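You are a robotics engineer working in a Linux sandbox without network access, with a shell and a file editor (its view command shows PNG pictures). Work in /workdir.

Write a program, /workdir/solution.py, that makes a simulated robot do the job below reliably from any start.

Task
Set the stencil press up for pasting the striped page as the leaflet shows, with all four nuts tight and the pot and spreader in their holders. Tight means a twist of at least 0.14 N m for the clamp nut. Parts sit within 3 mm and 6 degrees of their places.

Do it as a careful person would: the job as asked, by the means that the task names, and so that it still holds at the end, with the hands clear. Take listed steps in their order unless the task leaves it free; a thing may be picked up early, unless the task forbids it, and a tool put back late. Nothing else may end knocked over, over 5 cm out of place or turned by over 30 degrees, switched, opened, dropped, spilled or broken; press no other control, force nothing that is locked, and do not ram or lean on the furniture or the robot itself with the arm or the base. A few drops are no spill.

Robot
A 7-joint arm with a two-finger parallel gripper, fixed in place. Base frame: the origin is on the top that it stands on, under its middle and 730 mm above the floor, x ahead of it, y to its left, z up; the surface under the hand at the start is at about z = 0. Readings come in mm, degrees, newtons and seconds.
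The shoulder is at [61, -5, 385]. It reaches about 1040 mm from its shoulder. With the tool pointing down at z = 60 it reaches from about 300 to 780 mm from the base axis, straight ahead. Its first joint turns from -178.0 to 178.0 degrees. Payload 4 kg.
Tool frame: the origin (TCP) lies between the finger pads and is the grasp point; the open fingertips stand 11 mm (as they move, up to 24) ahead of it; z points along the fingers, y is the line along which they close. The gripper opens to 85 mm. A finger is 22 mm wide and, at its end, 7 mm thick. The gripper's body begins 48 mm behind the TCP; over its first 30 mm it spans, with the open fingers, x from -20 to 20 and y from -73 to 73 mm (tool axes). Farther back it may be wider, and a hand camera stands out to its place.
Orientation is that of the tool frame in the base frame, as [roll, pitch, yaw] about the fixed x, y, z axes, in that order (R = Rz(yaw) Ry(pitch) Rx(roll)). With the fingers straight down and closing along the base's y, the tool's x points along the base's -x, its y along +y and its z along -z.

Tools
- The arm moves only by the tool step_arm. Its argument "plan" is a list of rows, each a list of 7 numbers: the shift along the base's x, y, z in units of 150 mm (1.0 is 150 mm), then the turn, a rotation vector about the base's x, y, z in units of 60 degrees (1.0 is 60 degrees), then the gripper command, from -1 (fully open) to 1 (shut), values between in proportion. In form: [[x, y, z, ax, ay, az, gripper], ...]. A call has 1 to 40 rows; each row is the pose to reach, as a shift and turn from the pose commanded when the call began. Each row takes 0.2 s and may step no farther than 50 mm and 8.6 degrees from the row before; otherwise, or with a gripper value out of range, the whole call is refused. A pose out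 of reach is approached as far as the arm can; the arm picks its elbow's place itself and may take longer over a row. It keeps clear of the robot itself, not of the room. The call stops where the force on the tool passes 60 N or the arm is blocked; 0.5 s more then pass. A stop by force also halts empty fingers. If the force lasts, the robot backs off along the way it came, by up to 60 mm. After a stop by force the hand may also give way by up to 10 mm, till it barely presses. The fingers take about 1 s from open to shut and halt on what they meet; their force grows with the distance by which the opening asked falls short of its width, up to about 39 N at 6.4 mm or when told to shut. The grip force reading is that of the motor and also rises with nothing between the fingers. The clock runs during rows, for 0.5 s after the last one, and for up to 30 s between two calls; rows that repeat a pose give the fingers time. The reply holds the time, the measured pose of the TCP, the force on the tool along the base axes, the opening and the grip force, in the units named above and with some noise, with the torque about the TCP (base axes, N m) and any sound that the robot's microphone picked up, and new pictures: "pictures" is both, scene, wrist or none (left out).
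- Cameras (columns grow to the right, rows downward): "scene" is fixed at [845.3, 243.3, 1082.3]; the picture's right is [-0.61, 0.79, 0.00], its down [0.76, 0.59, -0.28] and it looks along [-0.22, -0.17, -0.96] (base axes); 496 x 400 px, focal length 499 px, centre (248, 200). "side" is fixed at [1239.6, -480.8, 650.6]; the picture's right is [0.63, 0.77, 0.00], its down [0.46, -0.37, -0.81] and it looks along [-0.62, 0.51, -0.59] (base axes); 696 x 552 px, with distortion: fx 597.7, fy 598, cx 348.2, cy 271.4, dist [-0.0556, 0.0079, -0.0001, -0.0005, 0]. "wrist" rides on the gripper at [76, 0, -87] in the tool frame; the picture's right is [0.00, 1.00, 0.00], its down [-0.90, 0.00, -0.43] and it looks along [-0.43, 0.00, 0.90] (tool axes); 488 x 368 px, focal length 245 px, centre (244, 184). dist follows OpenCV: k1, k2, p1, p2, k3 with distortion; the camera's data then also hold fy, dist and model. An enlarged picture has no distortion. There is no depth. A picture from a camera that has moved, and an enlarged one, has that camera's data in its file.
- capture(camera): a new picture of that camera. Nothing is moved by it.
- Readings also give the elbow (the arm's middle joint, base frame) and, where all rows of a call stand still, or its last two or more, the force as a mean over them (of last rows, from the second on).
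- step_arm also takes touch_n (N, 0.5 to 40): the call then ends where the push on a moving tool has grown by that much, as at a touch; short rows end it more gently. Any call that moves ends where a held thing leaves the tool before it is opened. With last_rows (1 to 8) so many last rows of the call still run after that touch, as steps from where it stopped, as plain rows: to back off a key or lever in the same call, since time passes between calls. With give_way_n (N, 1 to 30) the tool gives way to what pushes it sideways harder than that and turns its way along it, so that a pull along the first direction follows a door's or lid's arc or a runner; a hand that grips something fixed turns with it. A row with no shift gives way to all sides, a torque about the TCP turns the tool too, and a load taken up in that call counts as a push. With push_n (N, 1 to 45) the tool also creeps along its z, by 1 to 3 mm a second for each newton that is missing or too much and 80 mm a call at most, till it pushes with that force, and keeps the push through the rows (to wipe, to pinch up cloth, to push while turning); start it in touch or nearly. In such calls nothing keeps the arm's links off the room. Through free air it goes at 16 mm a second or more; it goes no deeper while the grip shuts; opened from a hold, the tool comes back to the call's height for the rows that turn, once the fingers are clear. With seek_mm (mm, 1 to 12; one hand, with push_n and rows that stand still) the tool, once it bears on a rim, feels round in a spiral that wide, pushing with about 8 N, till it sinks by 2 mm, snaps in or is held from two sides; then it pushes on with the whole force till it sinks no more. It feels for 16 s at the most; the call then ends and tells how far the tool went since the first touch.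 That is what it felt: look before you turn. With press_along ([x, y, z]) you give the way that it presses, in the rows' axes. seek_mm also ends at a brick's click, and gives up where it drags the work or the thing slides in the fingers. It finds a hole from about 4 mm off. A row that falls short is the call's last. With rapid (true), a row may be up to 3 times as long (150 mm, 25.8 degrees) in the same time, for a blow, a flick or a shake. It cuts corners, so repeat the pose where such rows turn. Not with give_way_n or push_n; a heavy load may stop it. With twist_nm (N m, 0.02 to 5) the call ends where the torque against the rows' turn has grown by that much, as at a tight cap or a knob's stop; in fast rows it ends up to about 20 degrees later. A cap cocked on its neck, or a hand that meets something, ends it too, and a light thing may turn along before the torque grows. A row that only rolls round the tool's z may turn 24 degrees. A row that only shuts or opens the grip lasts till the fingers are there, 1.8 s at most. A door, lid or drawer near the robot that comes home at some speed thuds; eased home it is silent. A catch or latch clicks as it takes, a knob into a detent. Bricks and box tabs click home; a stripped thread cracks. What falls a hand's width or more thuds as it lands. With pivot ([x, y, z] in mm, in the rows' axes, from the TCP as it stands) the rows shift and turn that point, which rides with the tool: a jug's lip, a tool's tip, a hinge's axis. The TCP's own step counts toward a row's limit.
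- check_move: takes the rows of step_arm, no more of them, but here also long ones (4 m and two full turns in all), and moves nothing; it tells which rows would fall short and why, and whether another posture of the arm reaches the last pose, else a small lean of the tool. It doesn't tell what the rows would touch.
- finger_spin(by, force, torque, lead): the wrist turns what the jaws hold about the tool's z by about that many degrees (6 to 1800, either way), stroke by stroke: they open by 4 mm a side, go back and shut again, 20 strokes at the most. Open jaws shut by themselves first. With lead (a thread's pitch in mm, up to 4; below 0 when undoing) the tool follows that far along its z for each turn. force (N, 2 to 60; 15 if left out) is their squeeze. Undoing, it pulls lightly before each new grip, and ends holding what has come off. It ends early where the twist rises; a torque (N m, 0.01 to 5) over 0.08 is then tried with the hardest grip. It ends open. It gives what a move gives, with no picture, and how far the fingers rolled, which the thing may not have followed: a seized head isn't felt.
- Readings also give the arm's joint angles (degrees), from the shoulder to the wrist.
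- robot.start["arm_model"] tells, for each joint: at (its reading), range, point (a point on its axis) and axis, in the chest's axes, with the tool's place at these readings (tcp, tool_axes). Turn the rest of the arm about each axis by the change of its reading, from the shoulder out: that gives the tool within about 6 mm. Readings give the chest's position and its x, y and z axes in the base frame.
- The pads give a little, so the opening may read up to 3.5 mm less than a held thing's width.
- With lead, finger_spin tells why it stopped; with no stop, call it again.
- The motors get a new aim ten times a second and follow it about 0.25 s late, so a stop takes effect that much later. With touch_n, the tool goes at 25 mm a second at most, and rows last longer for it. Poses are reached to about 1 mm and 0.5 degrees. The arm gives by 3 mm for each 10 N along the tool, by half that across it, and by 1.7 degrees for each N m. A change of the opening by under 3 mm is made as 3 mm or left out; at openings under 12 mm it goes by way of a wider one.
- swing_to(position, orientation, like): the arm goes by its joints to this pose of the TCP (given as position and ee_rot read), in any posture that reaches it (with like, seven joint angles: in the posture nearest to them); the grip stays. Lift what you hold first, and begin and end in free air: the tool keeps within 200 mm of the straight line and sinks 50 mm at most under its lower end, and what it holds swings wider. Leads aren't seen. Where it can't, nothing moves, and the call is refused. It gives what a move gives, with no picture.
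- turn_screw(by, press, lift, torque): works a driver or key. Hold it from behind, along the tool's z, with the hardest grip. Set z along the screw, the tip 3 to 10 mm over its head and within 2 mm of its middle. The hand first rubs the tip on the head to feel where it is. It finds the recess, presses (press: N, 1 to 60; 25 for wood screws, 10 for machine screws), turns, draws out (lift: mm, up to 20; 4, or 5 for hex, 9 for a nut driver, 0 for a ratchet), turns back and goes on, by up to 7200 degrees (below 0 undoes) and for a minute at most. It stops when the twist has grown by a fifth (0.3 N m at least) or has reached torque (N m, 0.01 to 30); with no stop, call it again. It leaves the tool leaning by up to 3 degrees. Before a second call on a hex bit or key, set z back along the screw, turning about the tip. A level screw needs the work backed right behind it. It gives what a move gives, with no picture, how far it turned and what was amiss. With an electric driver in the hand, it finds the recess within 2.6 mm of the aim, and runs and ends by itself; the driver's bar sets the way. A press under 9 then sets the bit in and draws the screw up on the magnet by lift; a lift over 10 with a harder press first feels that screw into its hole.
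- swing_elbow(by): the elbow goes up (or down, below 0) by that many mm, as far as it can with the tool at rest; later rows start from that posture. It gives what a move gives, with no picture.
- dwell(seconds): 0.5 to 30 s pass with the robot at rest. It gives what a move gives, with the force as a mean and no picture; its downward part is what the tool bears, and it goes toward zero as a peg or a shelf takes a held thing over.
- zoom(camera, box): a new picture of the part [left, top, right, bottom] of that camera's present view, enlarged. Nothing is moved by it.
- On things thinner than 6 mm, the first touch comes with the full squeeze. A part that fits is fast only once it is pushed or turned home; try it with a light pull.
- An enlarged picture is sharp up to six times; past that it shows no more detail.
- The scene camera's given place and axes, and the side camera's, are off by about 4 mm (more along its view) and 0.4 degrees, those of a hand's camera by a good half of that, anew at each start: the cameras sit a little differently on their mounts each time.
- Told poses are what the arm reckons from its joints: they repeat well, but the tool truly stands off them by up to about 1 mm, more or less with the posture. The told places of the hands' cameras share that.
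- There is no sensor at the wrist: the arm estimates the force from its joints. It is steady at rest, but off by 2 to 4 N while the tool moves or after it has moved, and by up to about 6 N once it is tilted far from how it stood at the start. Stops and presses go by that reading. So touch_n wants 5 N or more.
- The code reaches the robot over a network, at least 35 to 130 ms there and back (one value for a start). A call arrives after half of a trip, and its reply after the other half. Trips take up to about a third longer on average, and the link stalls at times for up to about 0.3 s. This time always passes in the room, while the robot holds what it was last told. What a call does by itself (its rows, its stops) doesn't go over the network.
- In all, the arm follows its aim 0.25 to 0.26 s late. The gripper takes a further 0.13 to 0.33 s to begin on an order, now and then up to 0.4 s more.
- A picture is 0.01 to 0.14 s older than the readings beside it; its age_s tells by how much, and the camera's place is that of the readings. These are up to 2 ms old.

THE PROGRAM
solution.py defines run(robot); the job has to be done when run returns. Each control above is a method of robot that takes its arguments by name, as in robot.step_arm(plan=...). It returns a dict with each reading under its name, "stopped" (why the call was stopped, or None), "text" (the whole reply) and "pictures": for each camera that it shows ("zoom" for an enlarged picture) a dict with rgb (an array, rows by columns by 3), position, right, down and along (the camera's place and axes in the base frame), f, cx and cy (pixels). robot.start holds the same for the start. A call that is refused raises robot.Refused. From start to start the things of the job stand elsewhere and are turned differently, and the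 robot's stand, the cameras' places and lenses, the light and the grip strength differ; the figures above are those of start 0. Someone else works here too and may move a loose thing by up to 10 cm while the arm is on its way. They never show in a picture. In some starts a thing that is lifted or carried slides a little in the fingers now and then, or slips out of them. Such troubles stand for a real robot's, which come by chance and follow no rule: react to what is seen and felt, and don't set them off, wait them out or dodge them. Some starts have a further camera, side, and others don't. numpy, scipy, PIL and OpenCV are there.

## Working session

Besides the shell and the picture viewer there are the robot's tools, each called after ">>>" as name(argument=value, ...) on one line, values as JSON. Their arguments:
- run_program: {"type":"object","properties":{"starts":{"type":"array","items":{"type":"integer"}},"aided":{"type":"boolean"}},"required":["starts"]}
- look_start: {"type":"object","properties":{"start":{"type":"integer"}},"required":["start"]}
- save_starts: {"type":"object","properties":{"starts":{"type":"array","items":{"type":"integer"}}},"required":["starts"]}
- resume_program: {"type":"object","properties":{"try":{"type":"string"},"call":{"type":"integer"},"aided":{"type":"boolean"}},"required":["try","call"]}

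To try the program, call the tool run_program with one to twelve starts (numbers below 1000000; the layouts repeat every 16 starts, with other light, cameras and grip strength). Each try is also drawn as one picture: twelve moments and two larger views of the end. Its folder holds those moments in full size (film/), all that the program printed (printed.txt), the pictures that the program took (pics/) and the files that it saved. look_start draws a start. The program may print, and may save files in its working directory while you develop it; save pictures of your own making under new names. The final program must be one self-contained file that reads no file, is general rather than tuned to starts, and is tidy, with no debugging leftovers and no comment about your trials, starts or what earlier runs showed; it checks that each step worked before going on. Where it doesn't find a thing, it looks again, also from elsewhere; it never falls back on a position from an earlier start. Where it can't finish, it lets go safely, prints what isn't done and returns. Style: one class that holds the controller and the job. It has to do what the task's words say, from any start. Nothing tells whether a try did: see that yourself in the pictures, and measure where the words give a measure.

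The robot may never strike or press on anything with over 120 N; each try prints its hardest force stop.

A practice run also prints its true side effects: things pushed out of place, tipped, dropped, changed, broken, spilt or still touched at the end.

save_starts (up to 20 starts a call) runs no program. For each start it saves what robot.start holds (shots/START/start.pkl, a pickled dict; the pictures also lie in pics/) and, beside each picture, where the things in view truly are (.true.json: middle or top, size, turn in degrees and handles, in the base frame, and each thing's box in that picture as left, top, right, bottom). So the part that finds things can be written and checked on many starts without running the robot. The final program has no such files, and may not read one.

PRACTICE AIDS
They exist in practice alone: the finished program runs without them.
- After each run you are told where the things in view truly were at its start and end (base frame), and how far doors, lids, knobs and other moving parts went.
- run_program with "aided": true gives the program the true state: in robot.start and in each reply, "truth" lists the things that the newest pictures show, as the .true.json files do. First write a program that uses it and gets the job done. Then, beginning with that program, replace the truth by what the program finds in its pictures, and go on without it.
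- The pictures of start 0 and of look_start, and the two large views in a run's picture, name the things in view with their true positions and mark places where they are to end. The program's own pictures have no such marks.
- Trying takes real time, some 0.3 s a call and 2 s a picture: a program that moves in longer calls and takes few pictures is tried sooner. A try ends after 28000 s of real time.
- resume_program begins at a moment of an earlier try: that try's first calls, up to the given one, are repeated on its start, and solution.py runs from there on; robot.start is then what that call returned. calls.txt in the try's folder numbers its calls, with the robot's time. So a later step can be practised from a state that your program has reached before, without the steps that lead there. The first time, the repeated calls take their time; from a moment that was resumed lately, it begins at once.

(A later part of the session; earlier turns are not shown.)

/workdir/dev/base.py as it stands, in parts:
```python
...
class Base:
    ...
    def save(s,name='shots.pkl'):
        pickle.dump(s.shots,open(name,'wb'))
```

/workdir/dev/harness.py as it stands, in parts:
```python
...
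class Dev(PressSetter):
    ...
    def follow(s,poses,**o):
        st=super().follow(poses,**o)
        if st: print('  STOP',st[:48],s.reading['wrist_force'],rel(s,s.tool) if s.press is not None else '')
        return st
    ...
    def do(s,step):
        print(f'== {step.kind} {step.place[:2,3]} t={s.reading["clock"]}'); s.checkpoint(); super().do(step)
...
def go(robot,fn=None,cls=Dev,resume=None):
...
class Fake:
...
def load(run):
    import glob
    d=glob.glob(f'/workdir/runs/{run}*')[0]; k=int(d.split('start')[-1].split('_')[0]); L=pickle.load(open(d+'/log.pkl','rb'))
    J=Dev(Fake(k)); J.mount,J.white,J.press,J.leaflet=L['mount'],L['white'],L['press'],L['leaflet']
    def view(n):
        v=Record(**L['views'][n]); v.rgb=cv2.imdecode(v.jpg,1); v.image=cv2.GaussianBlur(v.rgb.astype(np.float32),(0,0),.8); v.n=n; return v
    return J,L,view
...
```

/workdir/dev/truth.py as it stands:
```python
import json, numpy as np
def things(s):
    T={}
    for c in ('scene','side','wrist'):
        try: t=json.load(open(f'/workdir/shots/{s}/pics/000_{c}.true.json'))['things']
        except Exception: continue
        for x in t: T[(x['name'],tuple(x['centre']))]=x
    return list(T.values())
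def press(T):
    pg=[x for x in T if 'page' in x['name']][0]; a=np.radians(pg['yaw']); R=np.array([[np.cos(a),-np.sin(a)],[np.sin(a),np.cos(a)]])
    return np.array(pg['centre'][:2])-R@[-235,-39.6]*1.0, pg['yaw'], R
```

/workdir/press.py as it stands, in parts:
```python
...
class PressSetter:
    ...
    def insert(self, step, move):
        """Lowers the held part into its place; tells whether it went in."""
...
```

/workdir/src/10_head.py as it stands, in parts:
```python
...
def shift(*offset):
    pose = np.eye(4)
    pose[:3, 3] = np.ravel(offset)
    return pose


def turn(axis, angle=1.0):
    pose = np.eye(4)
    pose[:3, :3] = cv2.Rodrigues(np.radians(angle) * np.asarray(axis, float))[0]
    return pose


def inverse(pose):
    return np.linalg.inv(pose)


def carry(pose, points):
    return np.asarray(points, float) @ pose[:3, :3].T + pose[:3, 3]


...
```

```bash
cd /workdir; grep -v "^    sight" runs/014_start4/log.txt | cut -c1-210 | head -150
```

```text
== nut [ 41. -60.] t=416.4
  checkpoint call 188
MOVE nut t=416.4 cost 0.3 stage False  from tilt 13 post [-18.  74.  46.   5.  47. -11.] to tilt 0 post [  9.  52.  96.  -0.  33. -39.] grip [ 0.  -0.  21.5]
  [0] nut 0.77 [-341.92   31.71   13.76] z[ 0. -0.  1.] yaw -0.2
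MOVE nut t=419.8 cost 0.7 stage False  from tilt 10 post [-21.  77.  40.  -1.  53.   5.] to tilt 10 post [ 13.  49. 105.   7.  18. -42.] grip [-0.26 -0.   22.48]
  [1] nut 0.82 [-341.91   32.34   13.76] z[ 0. -0.  1.] yaw 0.4
  gripped t=428.4 F [-0.8, -0.1, -2.1] T [0.05, -0.09, -0.03] op 22.0 gf 19.7 
  [2] press 0.86 d [ 0.03  0.21 -0.18] [ 0.    0.01 -0.09]
  [3] nut 0.62 [ 42.28 -59.67  66.88] z[0.01 0.   1.  ] yaw -164.8 inhand d [-1.83  0.03  1.82] [-0.01  0.52  0.01]
  [4] press 0.84 d [ 0.24  0.18 -0.11] [-0.    0.01 -0.08]
  [5] nut 0.60 [ 40.55 -60.81  57.67] z[-0.01 -0.    1.  ] yaw -164.8 inhand d [ 0.54 -0.02 -0.79] [ 0.11 -1.04  0.02]
  lined up t=442.1 F [-1.4, 2.7, -0.8] T [-0.48, -0.02, 0.17] op 22.0 gf 19.7  off [0.64 0.13 6.25]
  lowered t=444.1 F [-0.8, 3.0, -1.2] T [-0.62, 0.12, 0.05] op 22.0 gf 20.0  off [-0.36  0.13 -1.35]
  [6] press 0.88 d [ 0.03  0.08 -0.12] [ 0.01  0.02 -0.14]
  [7] nut 0.79 [ 40.96 -60.    48.56] z[0.01 0.   1.  ] yaw -165.0
gauge [-0.06  0.03  0.11] [-0.14 -0.4  -0.  ] 0.7850157032856374
  [8] press 0.90 d [-0.11  0.05 -0.12] [-0.01  0.01 -0.11]
3, -0.05]
opening: 33.9
gripper_force: 0.2
joint angles: [13.3, 52.4, 7.3, 95.3, -10.2, 33.3, -30.7]
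elbow: [386.1, 71.1, 640.8]
chest position: [0.2, -0.1, 384.8]
chest axes: [[1.0, 0.0, 0.0], [0.0, 1.0, 0.0], [0.0, 0.0, 1.0]]
fingers rolled: 720.0
strokes: 6
  spun t=512.3 F [0.0, 0.9, -0.5] T [-0.27, -0.03, -0.05] op 33.9 gf 0.2  off [-0.31  0.5  -3.05]
9, -0.17]
opening: 33.9
gripper_force: 0.1
joint angles: [14.1, 52.7, 8.0, 95.5, -10.1, 32.6, -31.2]
elbow: [386.0, 76.1, 639.0]
chest position: [0.2, -0.1, 384.8]
chest axes: [[1.0, 0.0, 0.0], [0.0, 1.0, 0.0], [0.0, 0.0, 1.0]]
fingers rolled: 720.0
strokes: 6
  spun t=570.9 F [-1.8, 1.0, -0.5] T [-0.2, -0.19, -0.17] op 33.9 gf 0.1  off [ 0.39  0.1  -5.95]
6, -0.13]
opening: 33.6
gripper_force: 0.1
joint angles: [14.6, 53.2, 8.4, 95.0, -10.0, 33.0, -31.9]
elbow: [388.0, 80.3, 636.0]
chest position: [0.2, -0.1, 384.8]
chest axes: [[1.0, 0.0, 0.0], [0.0, 1.0, 0.0], [0.0, 0.0, 1.0]]
fingers rolled: 720.0
strokes: 6
  spun t=629.3 F [-1.6, -0.3, -1.6] T [-0.13, -0.36, -0.13] op 33.6 gf 0.1  off [ 0.09  0.8  -8.45]
  [9] press 0.90 d [ 0.12  0.02 -0.09] [-0.02  0.05 -0.12]
  [10] nut 0.94 [ 41.08 -60.    42.59] z[ 0.01 -0.    1.  ] yaw -164.8
gauge [-0.07  0.01 -5.91] [-0.31 -0.24 -0.  ] 0.9368223937901426
  [11] press 0.87 d [ 0.16  0.02 -0.2 ] [-0.05  0.01 -0.1 ]
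2, 53.0, 14.0, 95.9, -20.7, 33.5, -50.2]
elbow: [384.1, 94.1, 637.1]
chest position: [0.2, -0.1, 384.8]
chest axes: [[1.0, 0.0, 0.0], [0.0, 1.0, 0.0], [0.0, 0.0, 1.0]]
fingers rolled: 22.0
strokes: 2
stopped: the twist at the wrist rose to the torque asked for
  spun t=650.7 F [-1.6, 2.7, -0.6] T [-0.42, -0.35, 0.03] op 31.6 gf 0.1 the twist at the wrist rose to the torqu off [ 0.6  -0.78  0.11]
  [12] press 0.92 d [ 0.19  0.09 -0.27] [ 0.02  0.07 -0.12]
  [13] nut 0.92 [ 41.14 -60.    42.53] z[ 0.01 -0.    1.  ] yaw -164.7
gauge [-0.03  0.01 -5.73] [-0.3  -0.08 -0.  ] 0.919103695264208
== pot [97. 40.] t=653.2
  checkpoint call 243
MOVE pot t=653.2 cost 0.6 stage False  from tilt 12 post [ 41.  62.  79.   1.  52. -57.] to tilt 0 post [  7.  49. 118.  -0.  13. -51.] grip [ 0.  -0.  14.7]
  [14] pot 0.93 [ 298.94 -158.44   26.63] z[ 0.01 -0.2   0.98] yaw -0.7
MOVE pot t=657.0 cost 0.5 stage False  from tilt 12 post [ 42.  61.  80.   2.  51. -42.] to tilt 0 post [  7.  49. 118.  -0.  13. -21.] grip [ 0.  -0.  14.7]
  [15] pot 0.93 [ 298.83 -158.7    26.67] z[ 0.01 -0.2   0.98] yaw -0.4
  gripped t=664.7 F [-1.0, 0.7, 0.4] T [-0.17, 0.1, 0.15] op 51.9 gf 19.7 
  [16] press 0.90 d [-0.04  0.07 -0.02] [ 0.03  0.01 -0.07]
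  [16] pot 0.74 [97.25 39.81 86.89] z[-0.  0.  1.] yaw -149.6 inhand d [-0.45 -0.02 -0.45] [ 0.11 -0.21 -0.01]
  [17] press 0.85 d [ 0.13  0.26 -0.05] [-0.    0.05 -0.11]
  [17] pot 0.79 [97.18 40.15 48.22] z[-0.  0.  1.] yaw -149.6 inhand d [ 0.02 -0.02 -0.12] [-0.04 -0.06 -0.  ]
  lined up t=673.4 F [-1.9, 2.6, -3.1] T [-0.37, -0.28, 0.07] op 51.9 gf 19.7  off [-0.03 -0.37 12.28]
  STOP stopped in row 12: the force on the tool changed [-1.0, 0.2, -0.9] [96.32 39.78 48.84] z[-0.01  0.   -1.  ] yaw -149.7
  lowered t=676.3 F [-1.0, 0.2, -0.9] T [-0.18, -0.3, 0.1] op 51.9 gf 19.5 stopped in row 12: the force on the tool off [-0.13 -0.17  0.98]
  [18] press 0.88 d [ 0.01  0.32 -0.22] [-0.02  0.05 -0.11]
  [18] pot 0.92 [97.28 40.43 32.71] z[0.02 0.01 1.  ] yaw -149.5
gauge [-0.32 -0.09  0.03] [-0.   -1.15 -0.  ] 0.92
== spreader [ 97. -55.] t=679.4
  checkpoint call 261
MOVE spreader t=679.4 cost 6.4 stage False  from tilt 44 post [ 67.  64. 121.  41.  11.  65.] to tilt 40 post [ -8.  56. 133. -33. -31.  55.] grip [ 2.71 -0.   22.62]
  [19] spreader 0.85 [239.54   6.06  19.54] z[1.   0.   0.05] yaw 89.7
MOVE spreader t=684.8 cost 7.0 stage False  from tilt 48 post [ 70.  66. 122.  45.   9.  58.] to tilt 40 post [ -8.  56. 133. -33. -31.  56.] grip [ 2.71 -0.   23.62]
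  STOP stopped in row 2: the arm was blocked (forearm o [-3.6, 0.9, -1.5] [259.7    7.46  92.34] z[-0.72 -0.05 -0.69] yaw -8.1
  STRAIGHTEN [83.4, 57.4, 19.0, 124.1, 56.9, 32.2, 3.4]
  [20] spreader 0.81 [240.49   5.94  19.09] z[1.   0.01 0.07] yaw 89.7
  gripped t=701.9 F [-4.1, -1.3, 0.8] T [0.32, -0.13, 0.48] op 11.9 gf 19.9 
  [21] press 0.84 d [-0.19 -0.4  -0.  ] [ 0.    0.01 -0.09]
  [21] spreader 0.68 [ 98.22 -53.89 100.58] z[ 0.   -0.09  1.  ] yaw -179.6 inhand d [-1.67 -0.12  1.11] [-0.66 -3.79  0.44]
  [22] press 0.80 d [-0.18 -0.17 -0.06] [ 0.02 -0.01 -0.09]
  [22] spreader 0.70 [ 96.4  -56.01  81.5 ] z[-0.    0.01  1.  ] yaw -171.7 inhand d [ 0.05 -0.04 -0.15] [ 5.69  0.66 -5.87]
  lined up t=712.2 F [-1.2, 1.0, -0.4] T [-0.04, 0.03, -0.24] op 11.9 gf 19.6  off [ 0.19  0.37 20.22]
  lowered t=716.5 F [-1.6, -0.6, 0.0] T [0.02, -0.21, -0.33] op 11.9 gf 19.5  off [ 0.59  0.37 -1.98]
  [23] press 0.78 d [-0.18 -0.4   0.01] [-0.01 -0.   -0.09]
  [23] spreader 0.71 [ 97.09 -55.56  54.7 ] z[0.   0.05 1.  ] yaw -178.1
gauge [-0.25  0.26 -3.84] [ 1.82 -1.9   1.97] 0.7132499866579709
  [24] spreader 0.65 [ 97.36 -56.91  54.79] z[-0.    0.07  1.  ] yaw -178.6
MOVE spreader t=719.4 cost 3.0 stage False  from tilt 31 post [22. 67. 67. 16. 74. 30.] to tilt 35 post [23. 69. 61. 18. 80. 30.] grip [ 1.15 -0.   17.73]
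  [25] spreader 0.85 [ 96.39 -57.3   51.97] z[-0.02 -0.01  1.  ] yaw -178.9
MOVE spreader t=724.4 cost 3.0 stage False  from tilt 35 post [23. 71. 60. 18. 81. 31.] to tilt 35 post [23. 69. 61. 18. 80. 30.] grip [ 1.15 -0.   17.73]
  [26] spreader 0.81 [ 96.23 -54.64  52.4 ] z[-0.03  0.01  1.  ] yaw -179.3
  gripped t=732.0 F [-1.5, 2.8, -0.6] T [-0.47, -0.17, 0.33] op 11.9 gf 20.2 
  [27] press 0.92 d [-0.03  0.89 -0.01] [-0.01  0.03 -0.08]
  [27] spreader 0.77 [ 96.7  -54.78 103.55] z[0.01 0.   1.  ] yaw -179.3 inhand d [0.29 0.07 0.1 ] [-0.46  0.85  0.02]
  [28] press 0.88 d [0.18 0.87 0.07] [ 0.02  0.02 -0.08]
  [28] spreader 0.77 [ 96.18 -53.98  80.63] z[-0.01  0.    1.  ] yaw -179.5 inhand d [0.19 0.12 0.15] [ 0.45  0.35 -0.72]
  lined up t=738.1 F [-3.0, 2.9, -0.5] T [-0.39, -0.44, 0.43] op 11.9 gf 19.8  off [-0.43 -0.28 20.37]
  lowered t=742.5 F [-1.0, 3.0, -0.9] T [-0.5, -0.16, 0.46] op 11.9 gf 19.6  off [-0.03  0.62 -1.53]
  [29] press 0.85 d [0.23 0.84 0.06] [ 0.01 -0.01 -0.07]
  [29] spreader 0.77 [ 97.36 -54.31  52.34] z[ 0. -0.  1.] yaw 180.0
gauge [-0.12  0.16 -6.23] [-0.03  0.01  0.06] 0.7719347957402785
  [30] spreader 0.86 [ 97.21 -54.2   51.07] z[ 0.   -0.04  1.  ] yaw 177.5
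MOVE spreader t=745.4 cost 3.2 stage False  from tilt 37 post [22. 72. 57. 18. 84. 28.] to tilt 35 post [23. 69. 61. 18. 80. 30.] grip [ 1.15 -0.   18.73]
  [31] spreader 0.85 [ 97.34 -52.67  50.54] z[-0.   -0.07  1.  ] yaw 179.0
MOVE spreader t=746.8 cost 3.5 stage False  from tilt 31 post [ -1.  51. 129. -22. -22.  45.] to tilt 35 post [ -4.  52. 130. -27. -25.  49.] grip [-1.15 -0.   18.73]
  [32] spreader 0.26 [ 97.46 -52.3   50.53] z[-0.   -0.04  1.  ] yaw 177.8
  [34] spreader 0.25 [139.5  -30.99  13.69] z[-0.08 -1.   -0.  ] yaw -4.8
  [35] spreader 0.38 [ 30.97 -98.5   13.51] z[-0.99  0.12 -0.02] yaw -96.6
  [36] spreader 0.34 [202.44   8.28  13.7 ] z[-0.01  1.    0.  ] yaw -179.6
  [37] spreader 0.12 [141.05   8.42  13.7 ] z[-0.35 -0.94 -0.  ] yaw -20.4
  [39] spreader 0.27 [136.39   9.61  13.7 ] z[-0.23 -0.97 -0.  ] yaw -13.3
  [40] spreader 0.13 [136.67  57.45  13.7 ] z[-0.38 -0.93 -0.  ] yaw -22.3
  [41] spreader 0.20 [131.99 -38.36  13.69] z[-0.35  0.94  0.  ] yaw -159.5
  [42] spreader 0.51 [ 55.87 -91.11  13.18] z[-0.98 -0.02  0.18] yaw -89.2
  [44] nut 0.93 [-321.2   135.55   13.77] z[ 0. -0.  1.] yaw -4.6
  [45] spreader 0.33 [-130.36   34.07   14.57] z[-0.1   0.99  0.07] yaw -174.4
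  [46] spreader 0.51 [-96.51 106.94  27.44] z[ 1.    0.   -0.01] yaw 90.2
  [47] spreader 0.22 [-138.97  -68.19   13.7 ] z[0.33 0.95 0.  ] yaw 160.9
  [48] spreader 0.18 [-297.29  143.55   13.46] z[0.59 0.81 0.  ] yaw 143.9
  [50] spreader 0.45 [-68.84 132.74  24.53] z[-1.   -0.    0.02] yaw -89.8
  [51] spreader 0.57 [  70.04 -101.85   14.15] z[1.   0.02 0.1 ] yaw 90.6
  [53] nut 0.92 [-397.29   59.98   13.76] z[ 0. -0.  1.] yaw 6.9
  [54] spreader 0.35 [ 69.58 -95.97  14.14] z[ 0.99 -0.13  0.08] yaw 82.0
  [56] spreader 0.21 [204.01 -23.16  13.69] z[ 0.11 -0.99 -0.  ] yaw 6.2
  [57] spreader 0.22 [  91.37 -106.66   13.69] z[-0.93  0.36  0.  ] yaw -111.0
  [58] spreader 0.19 [134.17 -38.64  13.69] z[-0.21  0.98  0.  ] yaw -167.7
  [59] spreader 0.36 [  49.98 -103.73   27.75] z[-0.99  0.11  0.02] yaw -96.4
  [61] spreader 0.13 [142.32  10.68  13.7 ] z[-0.38 -0.93 -0.  ] yaw -22.2
  [62] spreader 0.13 [140.04  70.78  22.7 ] z[-0.4  -0.92 -0.  ] yaw -23.3
  [63] spreader 0.18 [136.1  -49.06  13.69] z[-0.36  0.93  0.  ] yaw -158.8
  [64] spreader 0.46 [ 76.25 107.19  27.59] z[-0.98 -0.05  0.21] yaw -87.0
  [66] nut 0.93 [-320.85  135.54   13.77] z[ 0. -0.  1.] yaw 6.7
  [67] spreader 0.49 [-94.55 106.87  27.67] z[ 0.99 -0.03  0.14] yaw 88.4
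  [68] spreader 0.15 [-134.09  -30.23   13.7 ] z[-0. -1. -0.] yaw -0.1
  [69] spreader 0.15 [-133.62   34.25   13.7 ] z[-0.01  1.    0.  ] yaw -179.5
  [70] spreader 0.31 [-140.62  -68.87   22.7 ] z[0.24 0.97 0.  ] yaw 166.3
  [71] spreader 0.11 [-298.23  144.     13.46] z[0.57 0.82 0.  ] yaw 145.0
  [73] spreader 0.44 [-68.87 132.65  24.72] z[-1.   -0.01  0.03] yaw -89.4
  [74] spreader 0.59 [  69.87 -101.84   14.16] z[1.   0.02 0.1 ] yaw 90.8
```

View /workdir/runs/014_start4/film.png

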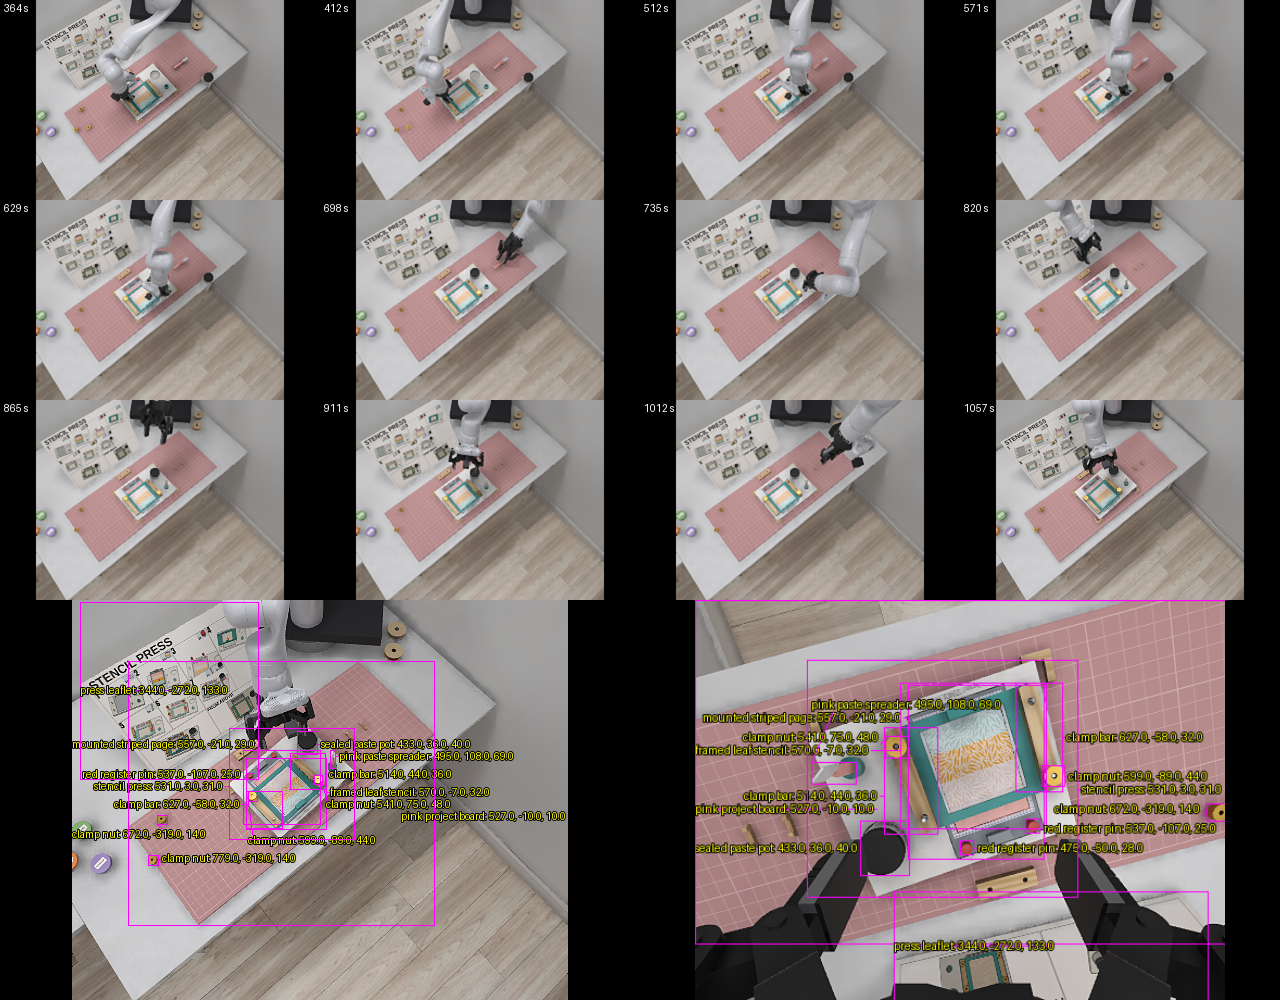

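```bash
cd /workdir; python3 dev/harness.py 014 0,1,3,5,7,16,19-23,25,27,31,32,51 4 420; sed -n 255,275p runs/014_start4/calls.txt; ls runs/014_start4
```

```text
255 672.4 s step_arm
256 672.4 s zoom
257 673.4 s step_arm
258 676.3 s step_arm
259 677.5 s step_arm
260 679.4 s step_arm
261 679.4 s zoom
262 684.8 s step_arm
263 684.8 s zoom
264 686.2 s step_arm
265 689.2 s step_arm
266 691.2 s swing_to
267 694.3 s step_arm
268 696.6 s step_arm
269 696.7 s zoom
270 697.5 s step_arm
271 698.2 s step_arm
272 699.0 s step_arm
273 700.7 s step_arm
274 701.9 s step_arm
275 702.9 s step_arm
calls.txt
film
film.png
log.pkl
log.txt
pics
printed.txt
solution.py
state_188.pkl
state_243.pkl
state_261.pkl
```

View /workdir/tmp/v.png

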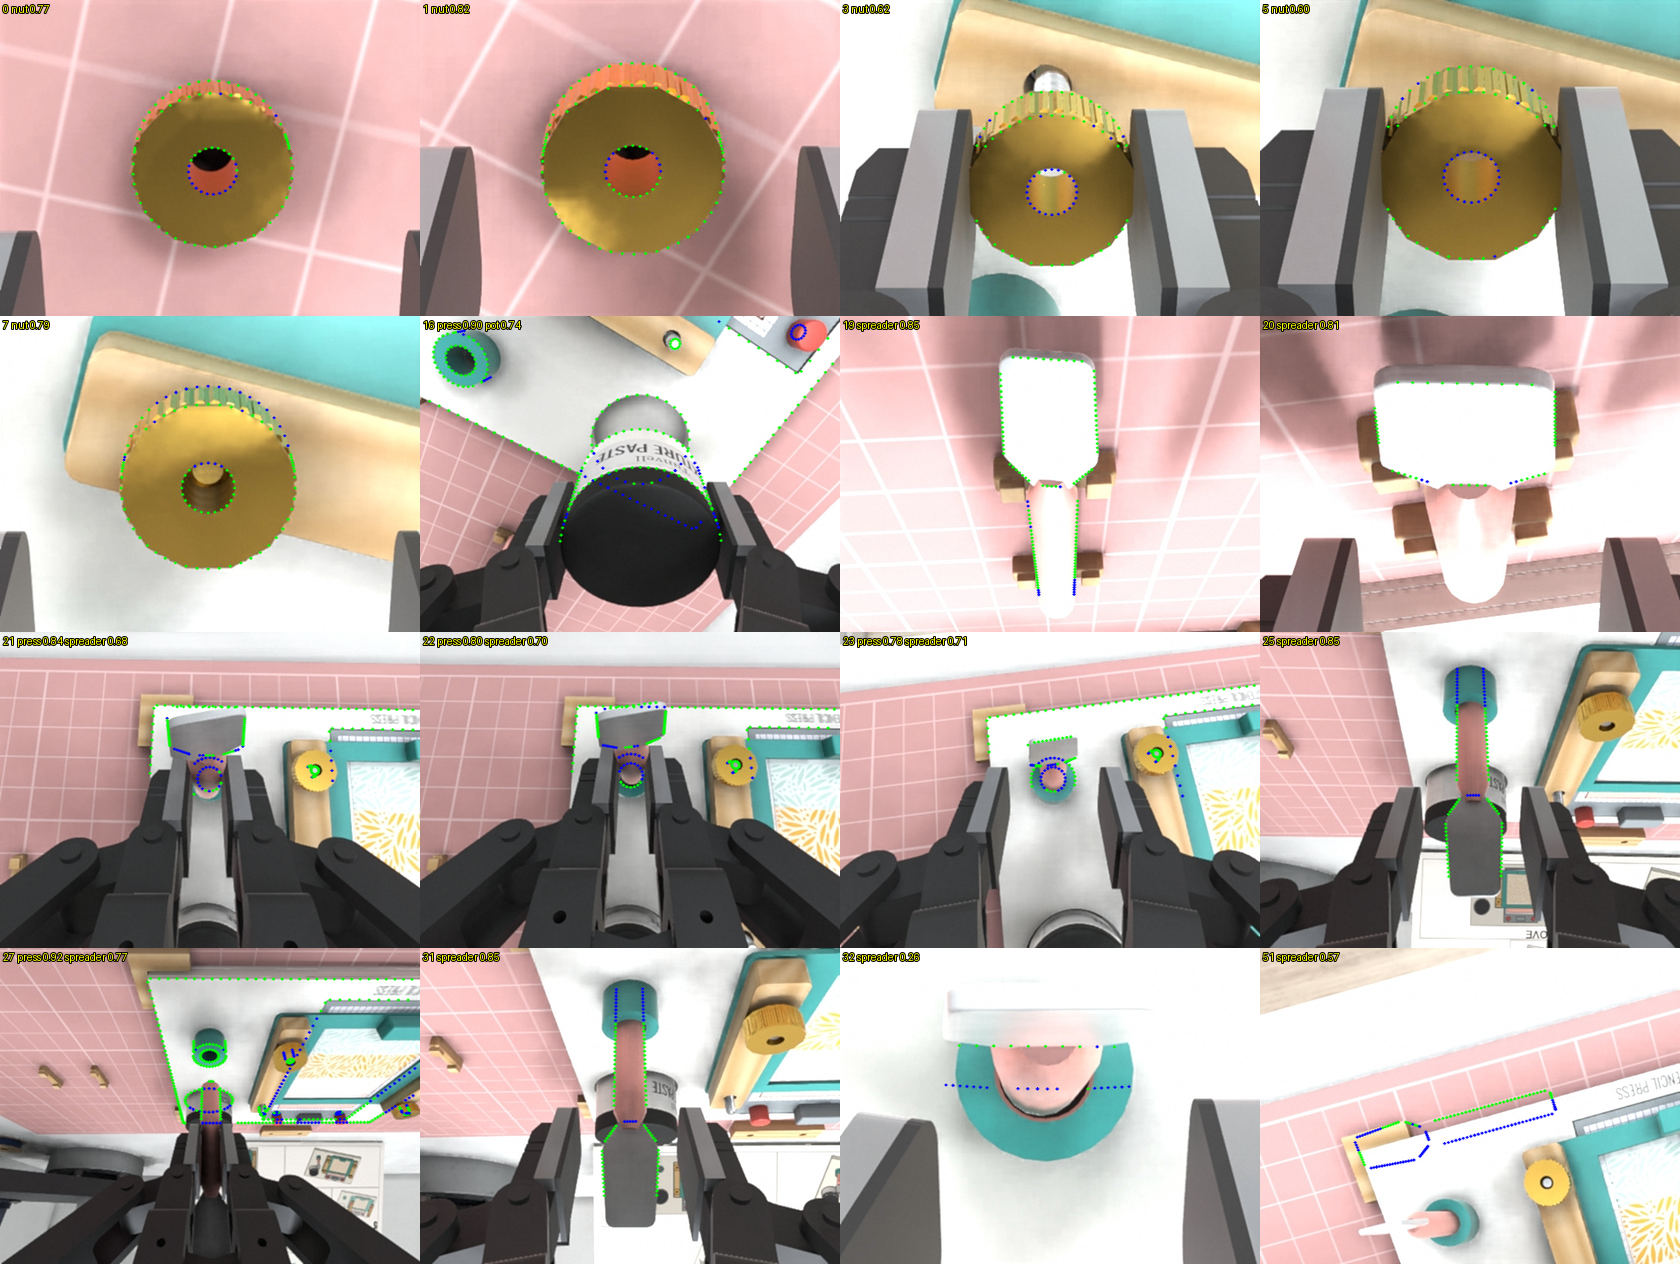

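```bash
cd /workdir; sed -i "s/print('  STOP',st\[:48\]/print('  STOP',st[:48] if 'force on the tool changed' in st else st/" dev/harness.py
cat > solution.py <<'E'
import sys; sys.path.insert(0,'/workdir/dev')
from harness import *
def fn(J):
    f=J.follow
    def g(poses,**o):
        q=J.reading['joint angles']; st=f(poses,**o); print(q,'->',J.reading['joint angles'],J.reading['elbow'],J.tool[:3,3],len(poses))
        if st: print(J.reading['text']); J.robot.capture(camera='scene'); J.robot.capture(camera='side') if 'side' in J.robot.start['pictures'] else 0; raise RuntimeError
        return st
    J.follow=g
    J.do(J.steps[11])
def run(robot): go(robot,fn,resume=("014",261))
E
```

```text
(no output)
```

>>> resume_program(try="014_start4", call=261)

```text
start 4: the program ran to its end; ended at 680 s after 1 calls; force stops 0; side effects: none; picture: runs/015_start4/film.png
truly, at the start (base frame, mm): mounted striped page middle [735.0, -135.0, 15.0], turned 135.0 degrees; framed leaf stencil middle [272.0, 117.0, 16.0], turned 135.0 degrees; red register pin middle [609.0, -327.0, 11.0], turned 12.0 degrees; clamp bar middle [640.0, -230.0, 14.0], turned -135.0 degrees; red register pin middle [481.0, -198.0, 11.0], turned 167.0 degrees; clamp bar middle [601.0, -268.0, 14.0], turned -135.0 degrees; sealed paste pot middle [442.0, 327.0, 27.0], turned 72.0 degrees; pink paste spreader middle [358.0, 178.0, 21.0], turned -135.0 degrees; clamp nut middle [779.0, -319.0, 14.0], turned 76.0 degrees; clamp nut middle [760.0, -261.0, 14.0], turned -150.0 degrees; clamp nut middle [672.0, -319.0, 14.0], turned 127.0 degrees; clamp nut middle [499.0, -165.0, 14.0], turned 127.0 degrees; stencil press middle [541.0, 4.0, 28.0], turned 135.0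 degrees; pink project board middle [527.0, -10.0, 10.0], turned 135.0 degrees; press leaflet middle [344.0, -272.0, 133.0], turned 133.0 degrees
truly, at the end (base frame, mm): mounted striped page middle [565.0, -21.0, 26.0], turned 135.0 degrees; framed leaf stencil middle [579.0, -9.0, 29.0], turned 135.0 degrees; red register pin middle [481.0, -46.0, 23.0], turned 30.0 degrees; clamp bar middle [633.0, -63.0, 31.0], turned -45.0 degrees; red register pin middle [540.0, -106.0, 23.0], turned -157.0 degrees; clamp bar middle [526.0, 46.0, 31.0], turned -45.0 degrees; sealed paste pot middle [444.0, 45.0, 33.0], turned 63.0 degrees; pink paste spreader middle [358.0, 178.0, 21.0], turned -135.0 degrees; clamp nut middle [779.0, -319.0, 14.0], turned 76.0 degrees; clamp nut middle [555.0, 75.0, 43.0], turned -172.0 degrees; clamp nut middle [672.0, -319.0, 14.0], turned 127.0 degrees; clamp nut middle [602.0, -92.0, 43.0], turned 120.0 degrees; stencil press middle [541.0, 4.0, 28.0], turned 135.0 degrees; pink project board middle [527.0, -10.0, 10.0], turned 135.0 degrees; press leaflet middle [344.0, -272.0, 133.0], turned 133.0 degrees; red ribbon reel middle [92.0, 262.0, 9.0], turned 135.0 degrees
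EXC AttributeError("Can't get local object 'fn.<locals>.g'")
END t 680.2 real 1 views 0 done 9
```

```bash
cd /workdir; cut -c1-400 runs/015*/log.txt | head -40; ls runs/015*/pics | tail -5
```

```text
== spreader [ 97. -55.] t=680.2
Traceback (most recent call last):
  File "/workdir/dev/harness.py", line 73, in go
    try: (fn or cls.run)(J)
         ~~~~~~~~~~~~~~~^^^
  File "solution.py", line 10, in fn
    J.do(J.steps[11])
    ~~~~^^^^^^^^^^^^^
  File "/workdir/dev/harness.py", line 52, in do
    print(f'== {step.kind} {step.place[:2,3]} t={s.reading["clock"]}'); s.checkpoint(); super().do(step)
                                                                        ~~~~~~~~~~~~^^
  File "/workdir/dev/harness.py", line 56, in checkpoint
    pickle.dump(st,open(f'state_{s.robot.n}.pkl','wb')); print('  checkpoint call',s.robot.n)
    ~~~~~~~~~~~^^^^^^^^^^^^^^^^^^^^^^^^^^^^^^^^^^^^^^^^
AttributeError: Can't get local object 'fn.<locals>.g'
302_zoom.json
302_zoom.png
```

```bash
cd /workdir; sed -i 's/J.do(J.steps\[11\])/PressSetter.do(J,J.steps[11])/' solution.py
```

```text
(no output)
```

>>> resume_program(try="014_start4", call=261)

```text
start 4: the program ran to its end; ended at 688 s after 6 calls; force stops 0; side effects: none; picture: runs/016_start4/film.png
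truly, at the start (base frame, mm): mounted striped page middle [735.0, -135.0, 15.0], turned 135.0 degrees; framed leaf stencil middle [272.0, 117.0, 16.0], turned 135.0 degrees; red register pin middle [609.0, -327.0, 11.0], turned 12.0 degrees; clamp bar middle [640.0, -230.0, 14.0], turned -135.0 degrees; red register pin middle [481.0, -198.0, 11.0], turned 167.0 degrees; clamp bar middle [601.0, -268.0, 14.0], turned -135.0 degrees; sealed paste pot middle [442.0, 327.0, 27.0], turned 72.0 degrees; pink paste spreader middle [358.0, 178.0, 21.0], turned -135.0 degrees; clamp nut middle [779.0, -319.0, 14.0], turned 76.0 degrees; clamp nut middle [760.0, -261.0, 14.0], turned -150.0 degrees; clamp nut middle [672.0, -319.0, 14.0], turned 127.0 degrees; clamp nut middle [499.0, -165.0, 14.0], turned 127.0 degrees; stencil press middle [541.0, 4.0, 28.0], turned 135.0 degrees; pink project board middle [527.0, -10.0, 10.0], turned 135.0 degrees; press leaflet middle [344.0, -272.0, 133.0], turned 133.0 degrees
truly, at the end (base frame, mm): mounted striped page middle [565.0, -21.0, 26.0], turned 135.0 degrees; framed leaf stencil middle [579.0, -9.0, 29.0], turned 135.0 degrees; red register pin middle [481.0, -46.0, 23.0], turned 30.0 degrees; clamp bar middle [633.0, -63.0, 31.0], turned -45.0 degrees; red register pin middle [540.0, -106.0, 23.0], turned -157.0 degrees; clamp bar middle [526.0, 46.0, 31.0], turned -45.0 degrees; sealed paste pot middle [444.0, 45.0, 33.0], turned 63.0 degrees; pink paste spreader middle [358.0, 178.0, 21.0], turned -135.0 degrees; clamp nut middle [779.0, -319.0, 14.0], turned 76.0 degrees; clamp nut middle [555.0, 75.0, 43.0], turned -172.0 degrees; clamp nut middle [672.0, -319.0, 14.0], turned 127.0 degrees; clamp nut middle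 [602.0, -92.0, 43.0], turned 120.0 degrees; stencil press middle [541.0, 4.0, 28.0], turned 135.0 degrees; pink project board middle [527.0, -10.0, 10.0], turned 135.0 degrees; red ribbon reel middle [92.0, 262.0, 9.0], turned 135.0 degrees; blue ribbon reel middle [28.0, 191.0, 9.0], turned 135.0 degrees
EXC RuntimeError()
END t 687.9 real 6 views 1 done 9
```

```bash
cd /workdir; cut -c1-400 runs/016*/log.txt | head -30; ls runs/016*/pics | tail -5
```

```text
MOVE spreader t=680.2 cost 6.4 stage False  from tilt 44 post [ 67.  64. 121.  41.  11.  65.] to tilt 40 post [ -8.  56. 133. -33. -31.  55.] grip [ 2.71 -0.   22.62]
[9.3, 42.5, 3.4, 118.6, -5.7, 18.9, -16.0] -> [80.8, 56.2, 16.5, 123.0, 55.6, 33.5, 9.2] [122.0, 344.9, 616.9] [349.14 185.98  90.43] 21
  [0] spreader 0.87 [238.91   6.09  19.6 ] z[1.   0.   0.05] yaw 89.7
MOVE spreader t=685.6 cost 7.1 stage False  from tilt 48 post [ 69.  66. 123.  45.   8.  58.] to tilt 40 post [ -8.  57. 133. -33. -32.  56.] grip [ 6.71 -0.   19.62]
  STOP stopped in row 2: the arm was blocked (forearm on something outside); the commanded pose is now the measured one [-0.8, -0.1, -3.1] [255.1    7.11  94.34] z[-0.72 -0.06 -0.69] yaw -9.4
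[80.8, 56.2, 16.5, 123.0, 55.6, 33.5, 9.2] -> [81.6, 56.7, 17.4, 124.8, 60.7, 33.0, -0.5] [116.9, 348.1, 614.1] [355.54 178.78  94.33] 2
clock: 687.9
position: [355.8, 179.5, 94.0]
ee_rot: [169.8, 45.3, 125.6]
wrist_force: [-0.8, -0.1, -3.1]
ft_torque: [-0.32, -0.33, -0.07]
opening: 33.9
gripper_force: 0.1
joint angles: [81.6, 56.7, 17.4, 124.8, 60.7, 33.0, -0.5]
elbow: [116.9, 348.1, 614.1]
joints allow a turn about the tool's z of: [240.0, -190.0]
the forearm leant on something, up to 95 N
chest position: [0.2, -0.1, 384.8]
chest axes: [[1.0, 0.0, 0.0], [0.0, 1.0, 0.0], [0.0, 0.0, 1.0]]
hardest press of base, trunk or arm so far: 95 N
stops so far: 1
stopped in row 2: the arm was blocked (forearm on something outside); the commanded pose is now the measured one
Traceback (most recent call last):
  File "/workdir/dev/harness.py", line 73, in go
    try: (fn or cls.run)(J)
         ~~~~~~~~~~~~~~~^^^
  File "solution.py", line 10, in fn
    PressSetter.do(J,J.steps[11])
    ~~~~~~~~~~~~~~^^^^^^^^^^^^^^^
  File "/workdir/press.py", line 1637, in do
306_zoom.png
308_scene.json
308_scene.png
309_side.json
309_side.png
```

```bash
cd /workdir; python3 -c "
from PIL import Image
a=Image.open('runs/016_start4/pics/308_scene.png');b=Image.open('runs/016_start4/pics/309_side.png')
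W=Image.new('RGB',(a.width*3//2+b.width*3//2,b.height*3//2));W.paste(a.resize((a.width*3//2,a.height*3//2),3),(0,0));W.paste(b.resize((b.width*3//2,b.height*3//2),3),(a.width*3//2,0));W.save('tmp/v.png')"; sed -n 1,12p runs/014_start4/log.txt | head -0; python3 - <<'E'
import sys; sys.path.insert(0,'/workdir/dev')
from harness import *
J,L,view=load('016'); print(J.press, J.shoulder,J.upper_arm,J.forearm,J.hand_length)
print(carry(inverse(J.press),[116.9,348.1,614.1]), carry(inverse(J.press),[355.8,179.5,94]))
T=shift(355.8,179.5,94); T[:3,:3]=Rotation.from_euler('xyz',[169.8,45.3,125.6],degrees=True).as_matrix(); w=carry(T,-J.hand_length*Z); print('wrist',w,carry(inverse(J.press),w))
E
```

```text
[[ -0.71  -0.71  -0.   541.11]
 [  0.71  -0.71  -0.     3.59]
 [  0.    -0.     1.    -0.01]
 [  0.     0.     0.     1.  ]] [ 60.    0.  384.8] 420.76378171130654 314.40179706865547 309.5004038769578
[543.63  55.84 614.1 ] [255.43   6.41  94.  ]
wrist [185.2  323.64 308.26] [478.01  24.91 308.26]
```

View /workdir/tmp/v.png

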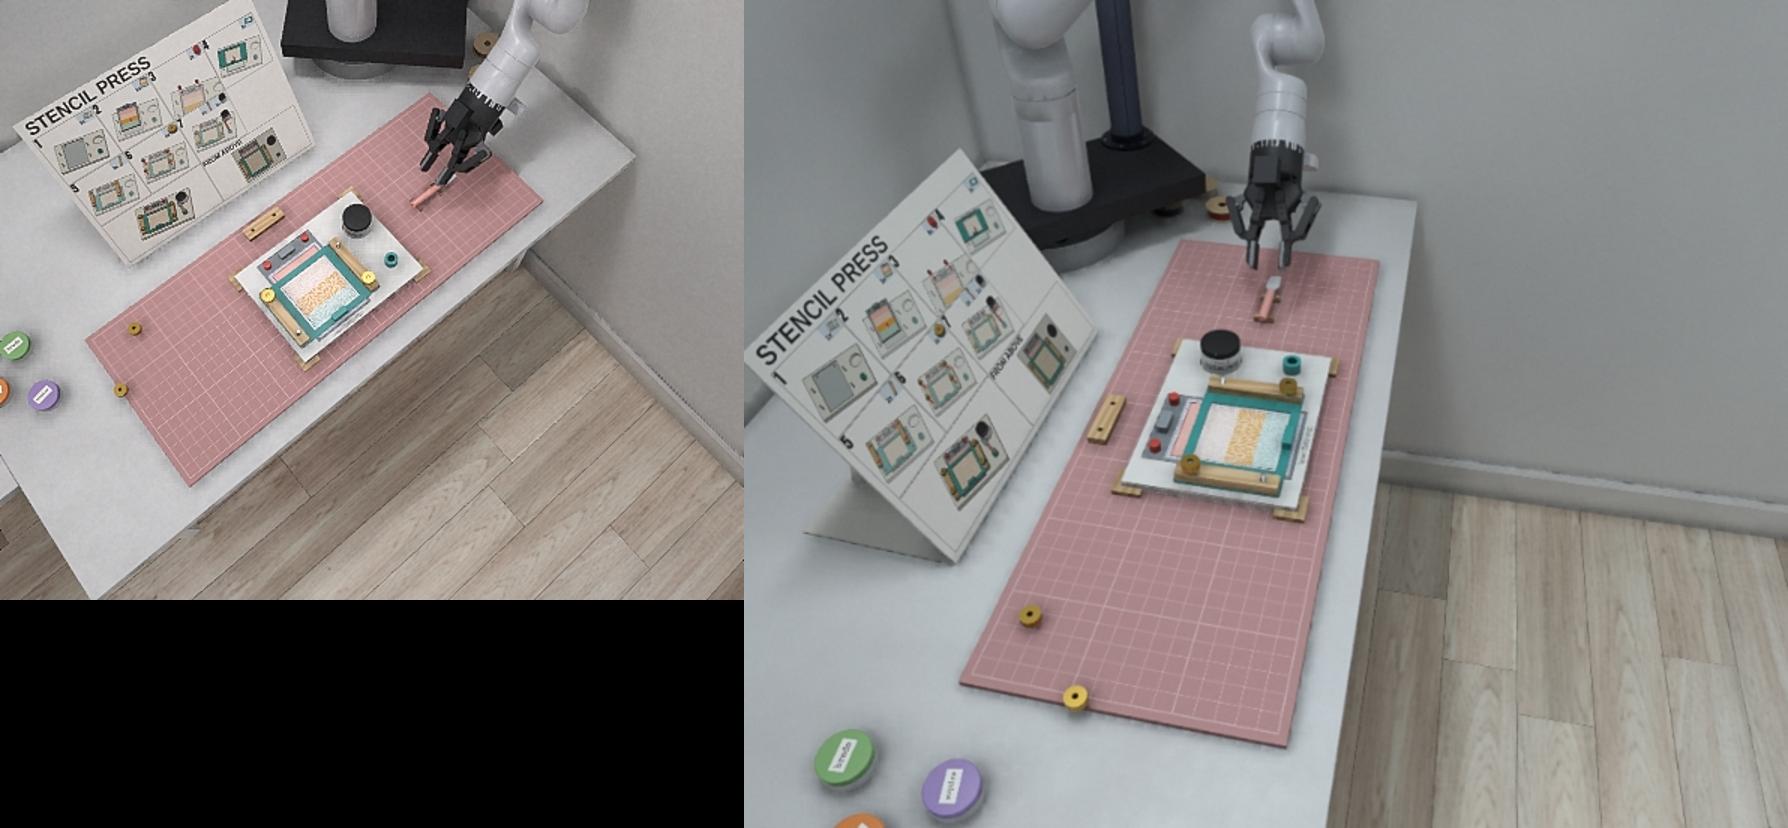

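```bash
cd /workdir; python3 - <<'E'
import sys; sys.path.insert(0,'/workdir/dev')
from harness import *
import truth
for k in range(16):
    T=truth.things(k)
    pr=[x for x in T if x['name']=='stencil press'][0]
    Pp=shift(*pr['centre'][:2],0)@turn(Z,pr['yaw'])
    J=Dev(Fake(k)); I=inverse(Pp)
    o={x['name'].split()[-1]:carry(I,x['centre'])[:2].round() for x in T if x['name'].split()[-1] in('pot','spreader','stencil')}
    print(k,'yaw',pr['yaw'],'shoulder',carry(I,J.shoulder)[:2].round(),'elbow0',carry(I,J.robot.start['elbow']).round(),o)
E
python3 - <<'E'
from PIL import Image
import os
W=Image.new('RGB',(4*420,4*339))
for k in range(16):
    W.paste(Image.open(f'/workdir/shots/{k}/pics/000_scene.png').resize((420,339)),((k%4)*420,(k//4)*339))
W.save('/workdir/tmp/v.png')
E
```

```text
0 yaw 135.0 shoulder [337. 392.] elbow0 [189. 175. 714.] {'stencil': array([269., 110.]), 'pot': array([ 269., -156.]), 'spreader': array([252.,   6.])}Traceback (most recent call last):
  File "<stdin>", line 6, in <module>
IndexError: list index out of range
```

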